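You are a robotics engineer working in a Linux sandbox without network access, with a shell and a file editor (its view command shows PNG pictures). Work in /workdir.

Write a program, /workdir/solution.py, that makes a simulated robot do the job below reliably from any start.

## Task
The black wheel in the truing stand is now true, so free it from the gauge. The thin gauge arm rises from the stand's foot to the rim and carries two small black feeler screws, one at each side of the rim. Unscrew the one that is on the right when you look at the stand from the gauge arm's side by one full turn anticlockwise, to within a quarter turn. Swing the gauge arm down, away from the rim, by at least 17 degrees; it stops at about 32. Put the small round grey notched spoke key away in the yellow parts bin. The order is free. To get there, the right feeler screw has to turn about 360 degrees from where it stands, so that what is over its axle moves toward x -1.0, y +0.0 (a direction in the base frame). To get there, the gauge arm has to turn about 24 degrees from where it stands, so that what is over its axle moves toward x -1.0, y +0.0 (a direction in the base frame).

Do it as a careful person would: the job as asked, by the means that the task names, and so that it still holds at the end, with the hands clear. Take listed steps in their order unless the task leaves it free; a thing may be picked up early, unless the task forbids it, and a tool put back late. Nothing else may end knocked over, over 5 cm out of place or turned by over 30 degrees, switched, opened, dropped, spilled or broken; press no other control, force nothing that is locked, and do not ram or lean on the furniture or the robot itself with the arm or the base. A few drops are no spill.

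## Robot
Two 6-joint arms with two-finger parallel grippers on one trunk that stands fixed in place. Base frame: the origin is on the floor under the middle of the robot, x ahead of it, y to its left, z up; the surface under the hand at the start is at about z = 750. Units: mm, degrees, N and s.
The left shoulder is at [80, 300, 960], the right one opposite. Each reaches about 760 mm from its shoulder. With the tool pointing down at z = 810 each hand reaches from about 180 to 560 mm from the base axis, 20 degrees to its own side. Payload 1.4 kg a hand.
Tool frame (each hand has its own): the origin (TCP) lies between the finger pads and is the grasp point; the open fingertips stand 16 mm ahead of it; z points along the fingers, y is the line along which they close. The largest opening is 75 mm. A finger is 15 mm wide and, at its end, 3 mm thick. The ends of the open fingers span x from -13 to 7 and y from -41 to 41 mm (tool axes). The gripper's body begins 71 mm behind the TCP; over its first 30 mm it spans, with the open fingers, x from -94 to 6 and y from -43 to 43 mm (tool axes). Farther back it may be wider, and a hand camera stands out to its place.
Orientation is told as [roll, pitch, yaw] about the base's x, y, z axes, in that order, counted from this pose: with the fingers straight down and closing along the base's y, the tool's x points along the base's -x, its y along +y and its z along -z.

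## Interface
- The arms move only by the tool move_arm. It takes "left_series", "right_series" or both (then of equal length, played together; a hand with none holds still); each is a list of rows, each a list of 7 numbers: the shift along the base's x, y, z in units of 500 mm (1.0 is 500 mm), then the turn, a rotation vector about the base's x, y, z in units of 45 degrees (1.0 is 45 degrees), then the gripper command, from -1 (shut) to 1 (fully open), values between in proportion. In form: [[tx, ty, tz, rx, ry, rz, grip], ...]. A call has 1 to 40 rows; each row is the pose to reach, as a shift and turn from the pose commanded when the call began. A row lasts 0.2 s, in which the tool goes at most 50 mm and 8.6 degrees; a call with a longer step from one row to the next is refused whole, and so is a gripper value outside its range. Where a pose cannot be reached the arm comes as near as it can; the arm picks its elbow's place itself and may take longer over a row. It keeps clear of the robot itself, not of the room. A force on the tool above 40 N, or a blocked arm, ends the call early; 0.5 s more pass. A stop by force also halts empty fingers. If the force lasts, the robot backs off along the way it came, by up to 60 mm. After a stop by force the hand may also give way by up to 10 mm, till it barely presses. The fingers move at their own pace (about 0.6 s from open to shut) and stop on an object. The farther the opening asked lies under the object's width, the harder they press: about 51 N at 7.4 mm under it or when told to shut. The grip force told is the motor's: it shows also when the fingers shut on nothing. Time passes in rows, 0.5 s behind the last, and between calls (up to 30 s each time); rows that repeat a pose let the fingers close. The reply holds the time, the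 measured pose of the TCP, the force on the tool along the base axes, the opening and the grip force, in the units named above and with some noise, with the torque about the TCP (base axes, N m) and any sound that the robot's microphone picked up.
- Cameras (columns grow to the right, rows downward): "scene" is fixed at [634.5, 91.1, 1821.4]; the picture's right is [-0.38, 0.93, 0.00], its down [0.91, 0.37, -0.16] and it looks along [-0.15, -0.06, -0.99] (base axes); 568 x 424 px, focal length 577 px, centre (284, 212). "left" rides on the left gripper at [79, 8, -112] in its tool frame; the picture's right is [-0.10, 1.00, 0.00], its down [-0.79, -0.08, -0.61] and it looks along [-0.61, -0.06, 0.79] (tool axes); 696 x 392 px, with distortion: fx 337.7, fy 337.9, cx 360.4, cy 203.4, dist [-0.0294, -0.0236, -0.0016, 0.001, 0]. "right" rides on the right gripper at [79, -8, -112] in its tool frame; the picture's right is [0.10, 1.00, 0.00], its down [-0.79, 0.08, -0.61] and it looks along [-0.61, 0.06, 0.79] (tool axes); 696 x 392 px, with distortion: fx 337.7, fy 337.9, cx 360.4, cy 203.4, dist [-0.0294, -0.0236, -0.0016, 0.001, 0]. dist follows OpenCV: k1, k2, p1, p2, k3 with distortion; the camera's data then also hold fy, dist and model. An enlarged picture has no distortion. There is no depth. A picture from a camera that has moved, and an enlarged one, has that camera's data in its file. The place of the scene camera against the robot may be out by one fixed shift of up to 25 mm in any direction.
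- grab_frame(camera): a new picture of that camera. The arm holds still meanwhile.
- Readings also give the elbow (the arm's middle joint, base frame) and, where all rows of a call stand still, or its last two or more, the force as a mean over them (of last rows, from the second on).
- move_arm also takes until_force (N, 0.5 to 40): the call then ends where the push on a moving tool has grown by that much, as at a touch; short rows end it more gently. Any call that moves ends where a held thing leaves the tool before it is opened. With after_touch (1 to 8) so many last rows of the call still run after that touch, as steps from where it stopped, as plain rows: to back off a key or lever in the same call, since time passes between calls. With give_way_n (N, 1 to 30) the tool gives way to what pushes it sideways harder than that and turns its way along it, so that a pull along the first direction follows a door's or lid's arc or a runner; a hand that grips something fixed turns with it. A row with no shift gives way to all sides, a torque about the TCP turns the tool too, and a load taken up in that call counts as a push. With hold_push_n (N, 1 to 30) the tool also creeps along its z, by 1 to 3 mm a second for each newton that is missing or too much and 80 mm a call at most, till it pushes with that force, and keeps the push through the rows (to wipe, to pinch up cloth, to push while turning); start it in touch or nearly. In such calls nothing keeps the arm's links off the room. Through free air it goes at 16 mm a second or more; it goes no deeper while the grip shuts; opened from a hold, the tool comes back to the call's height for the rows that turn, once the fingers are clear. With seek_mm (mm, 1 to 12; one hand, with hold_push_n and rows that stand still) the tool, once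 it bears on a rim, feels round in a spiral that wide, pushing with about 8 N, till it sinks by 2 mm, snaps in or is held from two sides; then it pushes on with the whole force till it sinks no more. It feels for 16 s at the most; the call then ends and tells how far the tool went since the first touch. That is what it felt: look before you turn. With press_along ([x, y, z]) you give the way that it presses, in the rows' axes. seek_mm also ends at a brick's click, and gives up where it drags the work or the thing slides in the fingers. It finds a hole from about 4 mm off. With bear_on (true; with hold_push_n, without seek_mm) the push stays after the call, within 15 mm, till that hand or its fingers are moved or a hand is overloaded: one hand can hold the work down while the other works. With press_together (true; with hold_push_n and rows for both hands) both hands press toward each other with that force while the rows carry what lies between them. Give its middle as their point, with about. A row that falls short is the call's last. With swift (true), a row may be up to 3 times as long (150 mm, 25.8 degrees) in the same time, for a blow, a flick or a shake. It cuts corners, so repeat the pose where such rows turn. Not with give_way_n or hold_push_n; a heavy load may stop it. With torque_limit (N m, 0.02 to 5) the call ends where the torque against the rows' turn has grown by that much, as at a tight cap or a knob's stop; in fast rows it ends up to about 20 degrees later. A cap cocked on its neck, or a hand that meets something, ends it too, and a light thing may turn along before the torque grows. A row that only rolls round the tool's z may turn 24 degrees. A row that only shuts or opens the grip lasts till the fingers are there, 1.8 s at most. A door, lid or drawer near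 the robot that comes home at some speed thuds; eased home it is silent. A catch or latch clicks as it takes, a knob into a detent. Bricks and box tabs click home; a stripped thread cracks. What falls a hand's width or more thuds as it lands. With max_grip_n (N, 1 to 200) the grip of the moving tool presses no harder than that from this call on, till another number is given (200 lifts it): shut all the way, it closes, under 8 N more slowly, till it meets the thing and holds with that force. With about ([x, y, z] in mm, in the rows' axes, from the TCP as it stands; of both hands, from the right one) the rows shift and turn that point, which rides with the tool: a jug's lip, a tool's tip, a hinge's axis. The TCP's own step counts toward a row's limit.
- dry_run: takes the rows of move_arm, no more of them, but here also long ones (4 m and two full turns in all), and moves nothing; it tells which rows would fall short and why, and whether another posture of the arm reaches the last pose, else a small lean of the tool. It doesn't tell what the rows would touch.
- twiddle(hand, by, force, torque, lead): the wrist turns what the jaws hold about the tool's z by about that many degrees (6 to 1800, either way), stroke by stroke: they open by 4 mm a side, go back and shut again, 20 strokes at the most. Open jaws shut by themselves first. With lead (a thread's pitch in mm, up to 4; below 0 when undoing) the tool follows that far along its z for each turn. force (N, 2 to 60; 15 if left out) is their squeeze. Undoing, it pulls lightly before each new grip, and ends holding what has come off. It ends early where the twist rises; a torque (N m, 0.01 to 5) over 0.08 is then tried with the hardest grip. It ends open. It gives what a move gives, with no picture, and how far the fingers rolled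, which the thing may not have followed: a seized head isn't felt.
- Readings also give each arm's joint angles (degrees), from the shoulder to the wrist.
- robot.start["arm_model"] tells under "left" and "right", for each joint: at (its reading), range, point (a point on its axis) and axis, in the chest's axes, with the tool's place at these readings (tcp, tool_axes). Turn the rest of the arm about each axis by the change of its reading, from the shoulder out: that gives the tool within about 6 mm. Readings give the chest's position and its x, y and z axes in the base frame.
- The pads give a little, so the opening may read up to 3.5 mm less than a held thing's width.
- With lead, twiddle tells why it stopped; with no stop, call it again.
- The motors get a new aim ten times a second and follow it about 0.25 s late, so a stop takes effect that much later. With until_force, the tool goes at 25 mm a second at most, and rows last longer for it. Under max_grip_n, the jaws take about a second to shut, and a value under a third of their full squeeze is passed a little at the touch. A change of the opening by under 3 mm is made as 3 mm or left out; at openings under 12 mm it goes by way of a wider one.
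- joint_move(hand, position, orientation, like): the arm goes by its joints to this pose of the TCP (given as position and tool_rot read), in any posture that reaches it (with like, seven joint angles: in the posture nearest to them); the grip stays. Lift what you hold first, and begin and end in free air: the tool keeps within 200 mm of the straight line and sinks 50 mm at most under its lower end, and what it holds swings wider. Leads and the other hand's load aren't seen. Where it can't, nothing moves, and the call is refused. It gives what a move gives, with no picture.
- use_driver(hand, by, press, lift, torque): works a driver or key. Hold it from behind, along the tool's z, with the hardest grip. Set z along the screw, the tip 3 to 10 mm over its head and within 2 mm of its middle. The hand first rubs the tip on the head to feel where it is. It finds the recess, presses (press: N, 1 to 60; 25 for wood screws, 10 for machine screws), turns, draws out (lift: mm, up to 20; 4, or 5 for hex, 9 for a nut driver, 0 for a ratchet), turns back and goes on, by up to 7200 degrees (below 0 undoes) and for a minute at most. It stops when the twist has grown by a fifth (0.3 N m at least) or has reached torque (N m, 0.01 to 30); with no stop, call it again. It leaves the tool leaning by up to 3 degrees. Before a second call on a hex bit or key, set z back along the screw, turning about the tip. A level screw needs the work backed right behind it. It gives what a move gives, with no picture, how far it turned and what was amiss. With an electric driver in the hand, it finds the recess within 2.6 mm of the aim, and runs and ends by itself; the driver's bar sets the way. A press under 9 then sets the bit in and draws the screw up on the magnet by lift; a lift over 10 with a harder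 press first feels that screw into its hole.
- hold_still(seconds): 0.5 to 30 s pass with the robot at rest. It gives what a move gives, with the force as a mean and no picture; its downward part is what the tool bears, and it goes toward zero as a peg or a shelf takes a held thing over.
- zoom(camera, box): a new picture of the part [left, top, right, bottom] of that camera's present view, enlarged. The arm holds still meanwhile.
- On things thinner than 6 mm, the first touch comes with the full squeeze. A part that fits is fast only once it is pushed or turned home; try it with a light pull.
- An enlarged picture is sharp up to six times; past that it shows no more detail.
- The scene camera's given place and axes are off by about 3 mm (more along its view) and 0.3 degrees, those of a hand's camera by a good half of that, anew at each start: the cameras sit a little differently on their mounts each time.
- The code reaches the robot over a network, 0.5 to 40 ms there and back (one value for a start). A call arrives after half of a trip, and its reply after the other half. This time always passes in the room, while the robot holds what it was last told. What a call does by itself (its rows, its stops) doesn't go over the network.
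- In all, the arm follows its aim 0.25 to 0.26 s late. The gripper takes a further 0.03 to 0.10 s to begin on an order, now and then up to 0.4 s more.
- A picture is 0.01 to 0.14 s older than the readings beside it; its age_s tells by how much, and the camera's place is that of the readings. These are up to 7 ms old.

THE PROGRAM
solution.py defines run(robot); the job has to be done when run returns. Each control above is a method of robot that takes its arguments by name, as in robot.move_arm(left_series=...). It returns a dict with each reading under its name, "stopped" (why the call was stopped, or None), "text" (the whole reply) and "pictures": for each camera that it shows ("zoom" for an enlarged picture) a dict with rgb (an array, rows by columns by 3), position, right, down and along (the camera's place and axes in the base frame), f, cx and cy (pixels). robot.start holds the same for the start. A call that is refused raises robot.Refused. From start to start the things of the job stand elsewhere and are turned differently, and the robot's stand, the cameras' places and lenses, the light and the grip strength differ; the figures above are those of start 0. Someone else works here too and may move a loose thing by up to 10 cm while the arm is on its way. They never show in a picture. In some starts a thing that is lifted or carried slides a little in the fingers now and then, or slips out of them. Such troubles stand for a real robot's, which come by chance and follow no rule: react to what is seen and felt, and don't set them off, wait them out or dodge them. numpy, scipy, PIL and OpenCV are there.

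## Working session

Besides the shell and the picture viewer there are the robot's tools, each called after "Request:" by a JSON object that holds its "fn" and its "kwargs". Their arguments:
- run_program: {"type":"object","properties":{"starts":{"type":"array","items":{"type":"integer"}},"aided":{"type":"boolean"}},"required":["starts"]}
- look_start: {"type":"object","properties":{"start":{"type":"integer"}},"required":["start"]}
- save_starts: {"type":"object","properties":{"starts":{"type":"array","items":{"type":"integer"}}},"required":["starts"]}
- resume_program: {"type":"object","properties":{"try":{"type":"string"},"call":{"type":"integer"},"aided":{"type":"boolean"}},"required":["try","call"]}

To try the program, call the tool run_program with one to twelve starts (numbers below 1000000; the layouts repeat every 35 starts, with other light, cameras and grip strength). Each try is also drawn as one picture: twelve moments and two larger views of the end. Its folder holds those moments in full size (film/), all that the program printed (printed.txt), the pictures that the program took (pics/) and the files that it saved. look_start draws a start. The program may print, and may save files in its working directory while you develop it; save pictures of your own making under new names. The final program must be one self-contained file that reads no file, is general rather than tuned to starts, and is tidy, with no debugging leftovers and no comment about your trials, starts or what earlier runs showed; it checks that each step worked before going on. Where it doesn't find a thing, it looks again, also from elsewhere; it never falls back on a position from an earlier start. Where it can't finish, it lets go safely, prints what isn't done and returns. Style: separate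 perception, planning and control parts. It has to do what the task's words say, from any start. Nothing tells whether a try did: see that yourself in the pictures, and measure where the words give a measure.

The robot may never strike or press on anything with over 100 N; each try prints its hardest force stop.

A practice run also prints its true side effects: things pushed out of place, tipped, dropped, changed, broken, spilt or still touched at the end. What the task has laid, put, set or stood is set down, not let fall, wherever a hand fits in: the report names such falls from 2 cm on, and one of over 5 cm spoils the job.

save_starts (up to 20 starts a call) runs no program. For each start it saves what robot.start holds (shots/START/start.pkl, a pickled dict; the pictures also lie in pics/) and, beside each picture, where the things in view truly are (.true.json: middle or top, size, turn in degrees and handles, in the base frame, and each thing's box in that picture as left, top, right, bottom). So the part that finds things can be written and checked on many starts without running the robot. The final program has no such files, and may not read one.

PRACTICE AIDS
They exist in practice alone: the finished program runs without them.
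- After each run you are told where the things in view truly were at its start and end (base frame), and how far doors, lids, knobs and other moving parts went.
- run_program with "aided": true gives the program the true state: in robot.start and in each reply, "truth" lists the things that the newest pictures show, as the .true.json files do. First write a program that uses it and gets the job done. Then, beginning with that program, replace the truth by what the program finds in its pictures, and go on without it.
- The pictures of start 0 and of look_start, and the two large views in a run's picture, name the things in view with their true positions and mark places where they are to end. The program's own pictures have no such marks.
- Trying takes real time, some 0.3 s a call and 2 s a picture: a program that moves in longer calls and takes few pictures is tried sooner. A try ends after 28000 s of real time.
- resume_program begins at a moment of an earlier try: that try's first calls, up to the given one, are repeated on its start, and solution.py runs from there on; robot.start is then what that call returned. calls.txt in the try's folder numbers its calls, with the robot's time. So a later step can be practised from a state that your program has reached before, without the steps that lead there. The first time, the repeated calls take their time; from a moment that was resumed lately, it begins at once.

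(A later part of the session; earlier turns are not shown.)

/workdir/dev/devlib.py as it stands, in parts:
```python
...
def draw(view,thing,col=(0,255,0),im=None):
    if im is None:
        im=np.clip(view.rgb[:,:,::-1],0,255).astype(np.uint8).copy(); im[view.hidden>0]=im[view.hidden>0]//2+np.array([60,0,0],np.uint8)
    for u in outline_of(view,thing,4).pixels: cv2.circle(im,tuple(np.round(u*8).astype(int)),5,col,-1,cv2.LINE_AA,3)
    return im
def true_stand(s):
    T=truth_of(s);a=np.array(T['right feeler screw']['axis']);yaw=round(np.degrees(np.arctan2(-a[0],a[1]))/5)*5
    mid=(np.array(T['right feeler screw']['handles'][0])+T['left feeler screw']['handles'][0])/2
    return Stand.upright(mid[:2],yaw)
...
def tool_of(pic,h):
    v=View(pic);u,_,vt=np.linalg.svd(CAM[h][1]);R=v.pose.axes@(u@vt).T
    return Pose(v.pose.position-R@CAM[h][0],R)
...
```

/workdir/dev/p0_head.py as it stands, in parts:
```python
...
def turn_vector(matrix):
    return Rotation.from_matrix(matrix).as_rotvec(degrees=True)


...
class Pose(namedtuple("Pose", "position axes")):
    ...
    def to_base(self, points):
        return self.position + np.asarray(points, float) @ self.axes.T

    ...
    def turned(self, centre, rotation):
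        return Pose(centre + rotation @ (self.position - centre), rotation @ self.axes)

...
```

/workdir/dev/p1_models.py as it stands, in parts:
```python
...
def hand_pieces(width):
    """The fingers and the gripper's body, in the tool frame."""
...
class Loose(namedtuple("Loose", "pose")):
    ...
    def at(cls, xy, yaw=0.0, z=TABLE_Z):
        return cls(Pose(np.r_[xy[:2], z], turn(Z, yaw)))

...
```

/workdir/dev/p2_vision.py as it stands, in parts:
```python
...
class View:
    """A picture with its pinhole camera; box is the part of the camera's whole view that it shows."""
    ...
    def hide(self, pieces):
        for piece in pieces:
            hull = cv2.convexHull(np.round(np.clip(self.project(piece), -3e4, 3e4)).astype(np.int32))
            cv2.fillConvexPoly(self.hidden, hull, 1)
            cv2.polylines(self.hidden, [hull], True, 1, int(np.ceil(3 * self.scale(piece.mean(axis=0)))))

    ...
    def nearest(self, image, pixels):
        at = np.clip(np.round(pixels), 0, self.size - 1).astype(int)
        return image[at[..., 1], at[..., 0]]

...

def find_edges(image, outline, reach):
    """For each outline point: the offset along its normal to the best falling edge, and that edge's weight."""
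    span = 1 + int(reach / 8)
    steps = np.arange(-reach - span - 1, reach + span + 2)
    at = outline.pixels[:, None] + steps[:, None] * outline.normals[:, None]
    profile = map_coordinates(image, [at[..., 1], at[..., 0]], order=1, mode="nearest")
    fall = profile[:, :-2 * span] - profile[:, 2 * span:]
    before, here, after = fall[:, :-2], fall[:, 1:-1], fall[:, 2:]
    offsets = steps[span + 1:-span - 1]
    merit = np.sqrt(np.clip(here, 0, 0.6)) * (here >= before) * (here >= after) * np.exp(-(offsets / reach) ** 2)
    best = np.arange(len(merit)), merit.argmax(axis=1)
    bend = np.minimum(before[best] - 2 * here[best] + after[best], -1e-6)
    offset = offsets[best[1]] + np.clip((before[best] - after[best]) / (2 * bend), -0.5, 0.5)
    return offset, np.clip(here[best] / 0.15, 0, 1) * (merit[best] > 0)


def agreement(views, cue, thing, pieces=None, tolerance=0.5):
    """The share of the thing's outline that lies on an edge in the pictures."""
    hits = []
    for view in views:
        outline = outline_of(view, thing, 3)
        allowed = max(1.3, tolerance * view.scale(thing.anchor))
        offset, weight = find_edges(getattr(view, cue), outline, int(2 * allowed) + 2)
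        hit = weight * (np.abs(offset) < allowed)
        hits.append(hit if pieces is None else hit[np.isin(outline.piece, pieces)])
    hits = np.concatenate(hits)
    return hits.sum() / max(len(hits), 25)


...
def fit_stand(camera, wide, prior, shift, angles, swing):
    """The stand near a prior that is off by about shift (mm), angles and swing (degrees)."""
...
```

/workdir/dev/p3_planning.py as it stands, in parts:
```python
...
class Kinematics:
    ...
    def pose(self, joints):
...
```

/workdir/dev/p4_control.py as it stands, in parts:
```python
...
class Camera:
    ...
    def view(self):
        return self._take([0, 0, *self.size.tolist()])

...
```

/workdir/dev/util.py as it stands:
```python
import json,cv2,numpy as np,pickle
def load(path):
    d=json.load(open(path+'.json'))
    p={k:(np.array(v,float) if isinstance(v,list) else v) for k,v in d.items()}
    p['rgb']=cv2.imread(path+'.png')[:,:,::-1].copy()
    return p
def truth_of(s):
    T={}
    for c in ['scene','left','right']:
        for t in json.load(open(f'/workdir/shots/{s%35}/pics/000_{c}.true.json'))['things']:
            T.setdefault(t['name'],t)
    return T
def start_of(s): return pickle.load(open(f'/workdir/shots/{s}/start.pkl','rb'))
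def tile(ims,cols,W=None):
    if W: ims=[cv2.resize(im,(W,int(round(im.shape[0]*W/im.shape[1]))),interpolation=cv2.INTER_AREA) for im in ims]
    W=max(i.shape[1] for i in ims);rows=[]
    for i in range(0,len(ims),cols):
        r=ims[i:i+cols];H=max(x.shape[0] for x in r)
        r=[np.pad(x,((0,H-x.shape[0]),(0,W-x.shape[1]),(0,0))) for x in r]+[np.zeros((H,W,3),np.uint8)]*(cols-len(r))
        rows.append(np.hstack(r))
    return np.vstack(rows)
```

```bash
cd /workdir/dev; python - <<'E'
s=open('p2_vision.py').read()
s=s.replace('''def find_edges(image, outline, reach):''','''def find_edges(view, cue, outline, reach):''')
s=s.replace('''    profile = map_coordinates(image, [at[..., 1], at[..., 0]], order=1, mode="nearest")
    fall = profile[:, :-2 * span] - profile[:, 2 * span:]
''','''    profile = map_coordinates(getattr(view, cue), [at[..., 1], at[..., 0]], order=1, mode="nearest")
    clear = view.nearest(view.hidden, at) == 0
    fall = (profile[:, :-2 * span] - profile[:, 2 * span:]) * clear[:, :-2 * span] * clear[:, 2 * span:]
''')
s=s.replace("find_edges(getattr(view, cue), outline,","find_edges(view, cue, outline,")
open('p2_vision.py','w').write(s)
E
cat > t_st2.py <<'E'
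exec(open('/workdir/dev/devlib.py').read())
ims=[]
for s in [2,4,7,20,22,31]:
    d=f'/workdir/runs/007_start{s}/pics/';fs=sorted(f[:-4] for f in glob.glob(d+'*.png') if '/000_' not in f);ts=true_stand(s)
    for k in (5,7,9):
        ps=[load(fs[k]),load(fs[k+1])];V=[View(p) for p in ps];tp=tool_of(ps[0],'left' if s==2 else 'right')
        for v in V: v.hide([tp.to_base(x) for x in hand_pieces(75)])
        class C: enlarged=lambda *a: V[1]
        t0=time.time();f=fit_stand(C(),V[0],ts,15,4,.05);R=ts.pose.axes@f.thing.pose.axes.T
        print(s,k,'%.2f'%f.score,'tool',turn_vector(R)@tp.axes,'tcp err',f.thing._replace(pose=f.thing.pose.turned(tp.position,R)).knob-ts.knob,'%.2f %.1fs'%(f.thing.backed,time.time()-t0))
        if (s,k) in ((22,9),(31,5),(2,7)): ims+=[draw(v,f.thing) for v in V]
cv2.imwrite('t.png',tile(ims,2))
E
python t_st2.py
```

```text
2 5 0.38 tool [-0.3  3.1 -0.7] tcp err [-15.2  -8.8  11.9] -0.13 0.4s
2 7 0.41 tool [ 1.6 -0.   3.6] tcp err [-7.7 -2.6 10.4] -0.81 0.5s
2 9 0.51 tool [ 1.8 -3.   4.1] tcp err [0.5 4.  6.3] 0.25 0.5s
4 5 0.68 tool [-1.4 -0.   1.1] tcp err [12.5  9.4 -8.7] 0.30 0.4s
4 7 0.72 tool [-1.4 -0.4  1.6] tcp err [ 5.9  7.  -6.8] 0.04 0.4s
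4 9 0.84 tool [-1.1 -0.3  2.3] tcp err [ 5.3  6.1 -4.6] 0.16 0.6s
7 5 0.86 tool [ 0.7 -0.3  0.9] tcp err [-1.   4.3  7.4] 0.15 0.4s
7 7 0.83 tool [ 1.  -0.5  0.7] tcp err [-2.   4.7  8. ] 0.03 0.4s
7 9 0.86 tool [ 1.2 -0.2  0.5] tcp err [-3.5  4.   8.7] 0.14 0.5s
20 5 0.78 tool [ 1.1 -1.5 -1.9] tcp err [-5.2 -5.  11.7] 0.25 0.4s
20 7 0.52 tool [ 2.4 -1.3 -0. ] tcp err [-11.4  -3.8  13. ] 0.46 0.5s
20 9 0.69 tool [ 1.6 -1.5 -1.3] tcp err [-6.8 -1.7  9.9] 0.49 0.5s
22 5 0.58 tool [ 1.4 -1.6  1.8] tcp err [ 0.5 11.1 -2.3] -0.05 0.4s
22 7 0.55 tool [ 1.4 -1.4  2.4] tcp err [-6.   7.3  4.1] -0.55 0.5s
22 9 0.50 tool [ 1.5 -1.9  2.6] tcp err [0.4 8.5 3.5] -0.09 0.5s
31 5 0.42 tool [-0.2  1.6  1. ] tcp err [15.8  6.4 -6.6] 0.05 0.4s
31 7 0.65 tool [1.3 0.3 2.5] tcp err [ 5.5  7.5 -1.8] -0.19 0.5s
31 9 0.65 tool [ 1.5 -0.4  2.9] tcp err [12.4  9.8  3.3] 0.47 0.5s
```

View /workdir/dev/t.png

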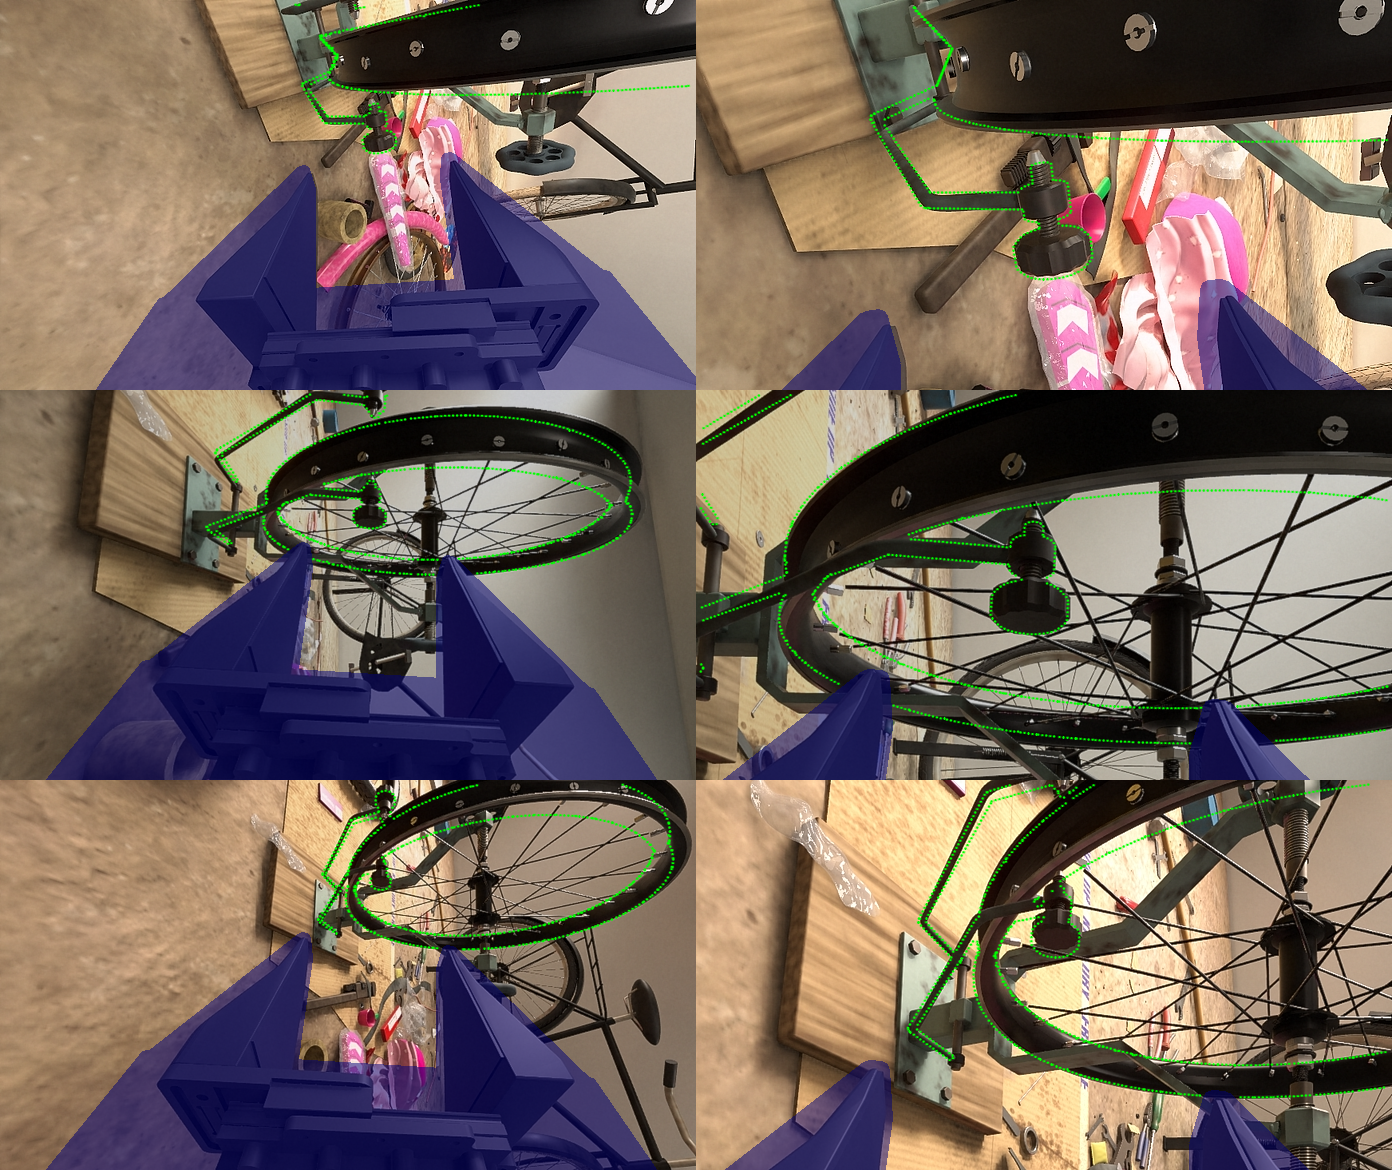

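```bash
cd /workdir/dev; ls -la; wc -l p*.py; cat p0_head.py p1_models.py
```

```text
total 19580
drwxr-xr-x 2 agent agent    4096 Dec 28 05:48 .
drwxr-xr-x 7 agent agent    4096 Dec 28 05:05 ..
-rw-r--r-- 1 agent agent     441 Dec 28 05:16 ba.pkl
-rw-r--r-- 1 agent agent    2468 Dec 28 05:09 ba.py
-rw-r--r-- 1 agent agent    2474 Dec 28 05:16 ba2.py
-rwxr-xr-x 1 agent agent     166 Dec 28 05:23 build.sh
-rw-r--r-- 1 agent agent     545 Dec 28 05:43 dbg.py
-rw-r--r-- 1 agent agent    1984 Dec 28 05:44 devlib.py
-rw-r--r-- 1 agent agent     969 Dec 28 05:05 e1.py
-rw-r--r-- 1 agent agent     645 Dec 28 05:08 e2.py
-rw-r--r-- 1 agent agent    1732 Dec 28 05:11 e3.py
-rw-r--r-- 1 agent agent    3099 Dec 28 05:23 e4.py
-rw-r--r-- 1 agent agent    1286 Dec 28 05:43 e5.py
-rw-r--r-- 1 agent agent    2987 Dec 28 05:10 geo.py
-rw-r--r-- 1 agent agent    3600 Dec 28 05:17 geo2.py
-rw-r--r-- 1 agent agent    2519 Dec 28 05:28 geo3.py
-rw-r--r-- 1 agent agent    2667 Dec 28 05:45 geo4.py
-rw-r--r-- 1 agent agent    1049 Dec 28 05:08 handv.py
-rw-r--r-- 1 agent agent     832 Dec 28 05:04 kin0.py
-rw-r--r-- 1 agent agent    4423 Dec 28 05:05 lib0.py
-rw-r--r-- 1 agent agent 3966302 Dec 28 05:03 m_scene_0.png
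-rw-r--r-- 1 agent agent 4030393 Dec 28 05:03 m_scene_18.png
-rw-r--r-- 1 agent agent 3607597 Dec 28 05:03 m_scene_27.png
-rw-r--r-- 1 agent agent 4096921 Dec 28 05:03 m_scene_9.png
-rw-r--r-- 1 agent agent     526 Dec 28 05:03 mont.py
-rw-r--r-- 1 agent agent    3791 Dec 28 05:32 p0_head.py
-rw-r--r-- 1 agent agent    7554 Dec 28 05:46 p1_models.py
-rw-r--r-- 1 agent agent   17604 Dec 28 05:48 p2_vision.py
-rw-r--r-- 1 agent agent   10403 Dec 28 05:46 p3_planning.py
-rw-r--r-- 1 agent agent    5426 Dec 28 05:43 p4_control.py
-rw-r--r-- 1 agent agent     927 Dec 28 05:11 reach.py
-rw-r--r-- 1 agent agent     972 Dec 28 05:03 summ.py
-rw-r--r-- 1 agent agent 2809885 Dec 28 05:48 t.png
-rw-r--r-- 1 agent agent 1325042 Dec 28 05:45 t2.png
-rw-r--r-- 1 agent agent     676 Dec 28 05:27 t_adv.py
-rw-r--r-- 1 agent agent     476 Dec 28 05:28 t_bin0.py
-rw-r--r-- 1 agent agent     727 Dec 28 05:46 t_bin1.py
-rw-r--r-- 1 agent agent    1472 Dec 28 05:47 t_bin2.py
-rw-r--r-- 1 agent agent     698 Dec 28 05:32 t_find.py
-rw-r--r-- 1 agent agent    1269 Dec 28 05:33 t_plan.py
-rw-r--r-- 1 agent agent     922 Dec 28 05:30 t_rect.py
-rw-r--r-- 1 agent agent     839 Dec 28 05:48 t_st2.py
-rw-r--r-- 1 agent agent     478 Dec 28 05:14 t_stand.py
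-rw-r--r-- 1 agent agent     571 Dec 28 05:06 tile.py
-rw-r--r-- 1 agent agent     978 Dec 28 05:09 util.py
-rw-r--r-- 1 agent agent    3154 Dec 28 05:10 vis0.py
  117 p0_head.py
  173 p1_models.py
  353 p2_vision.py
  220 p3_planning.py
  112 p4_control.py
  975 total
"""Free a trued wheel from its gauge and put the spoke key away.

Parts: geometry helpers, models of the things, perception (outline fits in camera pictures),
planning (arm kinematics and clearances), control (compliant arm motion) and the job itself.
Units are mm and degrees, and everything is in the base frame unless it says otherwise.
"""
from collections import namedtuple
from functools import cached_property
from itertools import product
from operator import attrgetter

import cv2
import numpy as np
from scipy.ndimage import map_coordinates, maximum_filter
from scipy.spatial import cKDTree
from scipy.spatial.transform import Rotation


class Trouble(Exception):
    """A step could not be done."""


# ======================================================================================
# Geometry
# ======================================================================================

X, Y, Z = np.eye(3)
TOOL_DOWN = np.diag([-1.0, 1.0, -1.0])


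def unit(v):
    return np.asarray(v, float) / np.linalg.norm(v)


def turn(axis, degrees=1.0):
    """Rotation matrix of the rotation vector axis * degrees."""
    return cv2.Rodrigues(np.radians(np.asarray(axis, float) * degrees))[0]


def turn_vector(matrix):
    return Rotation.from_matrix(matrix).as_rotvec(degrees=True)


def heading(v):
    return np.degrees(np.arctan2(v[1], v[0]))


class Pose(namedtuple("Pose", "position axes")):
    """A rigid frame; the columns of axes are its x, y and z."""

    def to_base(self, points):
        return self.position + np.asarray(points, float) @ self.axes.T

    def to_local(self, points):
        return (np.asarray(points, float) - self.position) @ self.axes

    def shifted(self, shift):
        return Pose(self.position + shift, self.axes)

    def backed(self, distance):
        return self.shifted(-distance * self.axes[:, 2])

    def turned(self, centre, rotation):
        return Pose(centre + rotation @ (self.position - centre), rotation @ self.axes)

    def toward(self, other, part):
        rotation = turn(turn_vector(other.axes @ self.axes.T), part)
        return Pose(self.position + part * (other.position - self.position), rotation @ self.axes)

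    def gap(self, other):
        """Distance and angle to another pose."""
        return (np.linalg.norm(other.position - self.position),
                np.linalg.norm(turn_vector(other.axes @ self.axes.T)))


class Shape:
    """A body made of convex pieces, each given by its corners."""

    def __init__(self, pieces):
        ends = np.cumsum([len(piece) for piece in pieces])
        self.corners = np.vstack(pieces).astype(float)
        self.spans = list(zip(np.r_[0, ends[:-1]], ends))


def block(xs, ys, zs):
    return np.array(list(product(xs, ys, zs)), float)


def lattice(xs, ys, zs, spacing):
    """Points that fill a box."""
    return block(*(np.linspace(min(ends), max(ends), int(np.ceil(np.ptp(ends) / spacing)) + 1)
                   for ends in (xs, ys, zs)))


def lathe(profile, count=24):
    """Points of a (radius, y) profile swept round the y axis, as [angle, point, xyz]."""
    radius, y = np.array(profile, float).T
    angle = np.linspace(0, 2 * np.pi, count, endpoint=False)[:, None]
    return np.stack(np.broadcast_arrays(radius * np.cos(angle), y, radius * np.sin(angle)), axis=-1)


def round_piece(profile):
    return lathe(profile).reshape(-1, 3)


def ring_pieces(profile, count):
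    sections = lathe(profile, count)
    return list(np.concatenate([sections, np.roll(sections, 1, axis=0)], axis=1))


def rod_piece(start, end, radius):
    along = unit(end - start)
    across = unit(np.cross(along, Y))
    circle = lathe([(radius, 0)], 12)[:, 0] @ np.array([across, along, np.cross(across, along)])
    return np.vstack([start + circle, end + circle])


# ======================================================================================
# Models of the things
# ======================================================================================

TABLE_Z = 750.0

# The stand's frame: origin on the gauge arm's hinge, y along the hinge to the left, x toward the wheel's far side.
HINGE_HEIGHT = 89.0
STAND_LEAN = 2.9
SCREW_AXIS = np.array([-174.5, 0.0, 183.6])
WHEEL_CENTRE = np.array([18.0, 0.0, 260.0])
KNOB_OFFSET = 49.0
KNOB_DIAMETER = 22.0
KNOB_PROFILE = [(9.1, 44.7), (10.85, 46.5), (10.85, 51.6), (9.1, 53.4)]
BOSS_PROFILE = [(6.4, 30.3), (6.4, 37.6)]
STEM_PROFILE = [(2.7, 24.6), (2.7, 46.0)]
ROD_BENDS = {-1: np.array([[-174.5, -34.0, 183.6], [-176.9, -34.2, 142.7], [-67.5, -29.8, 13.2], [0.0, -27.3, 0.0]]),
             1: np.array([[-174.5, 34.0, 183.6], [-176.9, 34.2, 142.7], [-67.5, 54.5, 13.2], [0.0, 57.7, 0.0]])}
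ROD_RADIUS = 2.3
RIM_PROFILE = np.array([(209.2, 16.1), (200.6, 13.9), (197.5, 10.9), (197.5, -1), (198.0, -1), (209.2, 14.1)])
RIM_RADIUS = 203.0

KEY_RADIUS, KEY_BORE, KEY_HEIGHT = 17.5, 11.3, 7.0

# The bin's frame: origin in the middle of its underside, y along it from the low front to the back.
BIN_SIDE, BIN_END, BIN_TAPER = 74.5, 116.7, 0.035
BIN_FLOOR, BIN_FRONT_HEIGHT, BIN_HEIGHT = 4.0, 69.0, 125.0

FULL_OPENING, FINGERTIP = 75.0, 16.0
CAMERA_ON_TOOL = np.array([79.0, 0.0, -112.0])


def gauge_pieces(side):
    screw = [round_piece(profile) * [1, side, 1] + SCREW_AXIS for profile in (KNOB_PROFILE, BOSS_PROFILE, STEM_PROFILE)]
    return screw + [rod_piece(a, b, ROD_RADIUS) for a, b in zip(ROD_BENDS[side], ROD_BENDS[side][1:])]


def rim_pieces():
    return [piece + WHEEL_CENTRE for side in (-1, 1) for piece in ring_pieces(RIM_PROFILE * [1, side], 72)]


def hand_pieces(width):
    """The fingers and the gripper's body, in the tool frame."""
    def finger(side):
        sections = [block(xs, side * (width / 2 + np.array(ys)), [z])
                    for xs, ys, z in (((-6, 7), (0, 3), 16), ((-75, 7), (2, 31), -64))]
        return np.vstack(sections)
    reach = max(45, width / 2 + 31)
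    return [finger(-1), finger(1), block((-94, 7), (-reach, reach), (-100, -62))]


def hand_points(width):
    """Points that fill the hand with its wrist and camera, in the tool frame."""
    fingers = [lattice((back, 6), side * (width / 2 + np.array([0, 3 + depth / 4])), [FINGERTIP - depth], 10)
               for depth, back in zip(range(0, 91, 10), (-6, -14, -22, -31, -40, -49, -60, -75, -94, -94))
               for side in (-1, 1)]
    body = lattice((-94, 6), (-43, 43), (-104, -71), 12)
    wrist = [lathe([(radius, z)], 16)[:, 0, [0, 2, 1]] - 44 * X
             for radius, zs in ((30, range(-150, -105, 12)), (45, range(-270, -150, 20))) for z in zs]
    stalk = lattice((-14, 75), (-13, 13), (-124, -113), 12)
    camera = lattice((-10, 10), (-18, 18), (-20, 0), 10) @ turn(Y, 37) + CAMERA_ON_TOOL
    return np.vstack(fingers + wrist + [body, stalk, camera])


def tapered(points):
    """Points of an upright bin, drawn in toward its floor."""
    shrink = 1 - BIN_TAPER * (1 - points[:, 2:] / BIN_HEIGHT)
    return np.hstack([points[:, :2] * shrink, points[:, 2:]])


class Stand(namedtuple("Stand", "pose swing backed", defaults=(0.0, 0.0))):
    """The truing stand: its gauge arm is swing degrees down from the rim, its right screw backed out by so many mm."""

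    GAUGE = gauge_pieces(-1) + gauge_pieces(1)
    shape = Shape(GAUGE + rim_pieces())
    SCREW_PIECES, GAUGE_PIECES = [0, 1, 2, 6, 7, 8], list(range(len(GAUGE)))

    @classmethod
    def upright(cls, screw_xy, yaw):
        axes = turn(Z, yaw) @ turn(X, STAND_LEAN)
        return cls(Pose(np.r_[screw_xy - (axes @ SCREW_AXIS)[:2], TABLE_Z + HINGE_HEIGHT], axes))

    @property
    def gauge(self):
        return Pose(self.pose.position, self.pose.axes @ turn(-Y, self.swing))

    @property
    def axis(self):
        return self.pose.axes[:, 1]

    @property
    def knob(self):
        """Middle of the right feeler screw's knob."""
        return self.gauge.to_base(SCREW_AXIS - (KNOB_OFFSET + self.backed) * Y)

    anchor = knob

    def corners(self):
        split = self.shape.spans[len(self.GAUGE)][0]
        gauge = self.shape.corners[:split].copy()
        gauge[:self.shape.spans[0][1], 1] -= self.backed
        return np.vstack([self.gauge.to_base(gauge), self.pose.to_base(self.shape.corners[split:])])

    def bulk(self):
        """Points that fill the stand with its wheel and board."""
        rods = [np.linspace(a, b, 15) for bends in ROD_BENDS.values() for a, b in zip(bends, bends[1:])]
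        screws = lattice((-11, 11), (-54, 54), (-11, 11), 11) + SCREW_AXIS
        wheel = lathe(list(product(range(30, 211, 20), (-16, 16))), 100).reshape(-1, 3) + WHEEL_CENTRE
        uprights = lattice((-15, 50), (-180, 180), (60, 310), 20)
        board = lattice((-105, 180), (-35, 160), (-85, -62), 12)
        return np.vstack([self.gauge.to_base(np.vstack(rods + [screws])),
                          self.pose.to_base(np.vstack([wheel, uprights, board]))])

    def adjusted(self, change):
        """The stand shifted and turned about the knob; the last two entries add to swing and backed."""
        pose = self.pose.turned(self.pose.position, turn(self.axis, change[6]))
        pose = pose.turned(self.knob, turn(change[3:6])).shifted(change[:3])
        return Stand(pose, self.swing + change[6], self.backed + change[7])


class Loose(namedtuple("Loose", "pose")):
    """A rigid thing whose frame has its origin in the middle of its underside."""

    @classmethod
    def at(cls, xy, yaw=0.0, z=TABLE_Z):
        return cls(Pose(np.r_[xy[:2], z], turn(Z, yaw)))

    @property
    def anchor(self):
        return self.pose.position

    def corners(self):
        return self.pose.to_base(self.shape.corners)

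    def adjusted(self, change):
        return type(self)(self.pose.turned(self.anchor, turn(change[3:6])).shifted(change[:3]))


class Key(Loose):
    shape = Shape([piece[:, [0, 2, 1]] for piece in
                   ring_pieces(list(product((KEY_BORE, KEY_RADIUS), (0, KEY_HEIGHT))), 24)])


class Fingertips(Loose):
    """The ends of the fully open fingers; the frame is the tool's."""

    TIP = np.vstack([block((-5.5, 5.5), (37.9, 40.5), [16]), block([-26.6], (37.5, 40.5), [-10]),
                     block([6.1], (37.5, 44.6), [-10])])
    ROOTS = block((5, 7), (-70, 70), (-60, -4))
    shape = Shape([TIP, TIP * [1, -1, 1]])


class Bin(Loose):
    TUB = (-BIN_SIDE, BIN_SIDE), (-BIN_END, BIN_END), (0, BIN_FRONT_HEIGHT)
    FRONT = (-BIN_SIDE, BIN_SIDE), (-BIN_END, 5 - BIN_END), (0, BIN_FRONT_HEIGHT)
    LIP = (-BIN_SIDE, BIN_SIDE), (BIN_END - 13, BIN_END), (BIN_HEIGHT - 15, BIN_HEIGHT)
    HIGH_WALLS = [((side * BIN_SIDE, side * (BIN_SIDE - thickness)), ys, (0, BIN_HEIGHT)) for side in (-1, 1)
                  for thickness, ys in ((3, (-BIN_END, BIN_END)), (10, (-BIN_END, 3 - BIN_END)))]
    HIGH_WALLS.append(((-BIN_SIDE, BIN_SIDE), (BIN_END - 3, BIN_END), (0, BIN_HEIGHT)))
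    shape = Shape([tapered(block(*box)) for box in [TUB] + HIGH_WALLS])

    def bulk(self):
        return self.pose.to_base(tapered(np.vstack([lattice(*box, 6) for box in
                                                    self.HIGH_WALLS + [self.FRONT, self.LIP]])))

    def reversed(self):
        return Bin(Pose(self.anchor, self.pose.axes @ turn(Z, 180)))

    def encloses(self, points):
        x, y, _ = self.pose.to_local(points).T
        return (np.abs(x) < BIN_SIDE - 8) & (np.abs(y) < BIN_END - 12)
```

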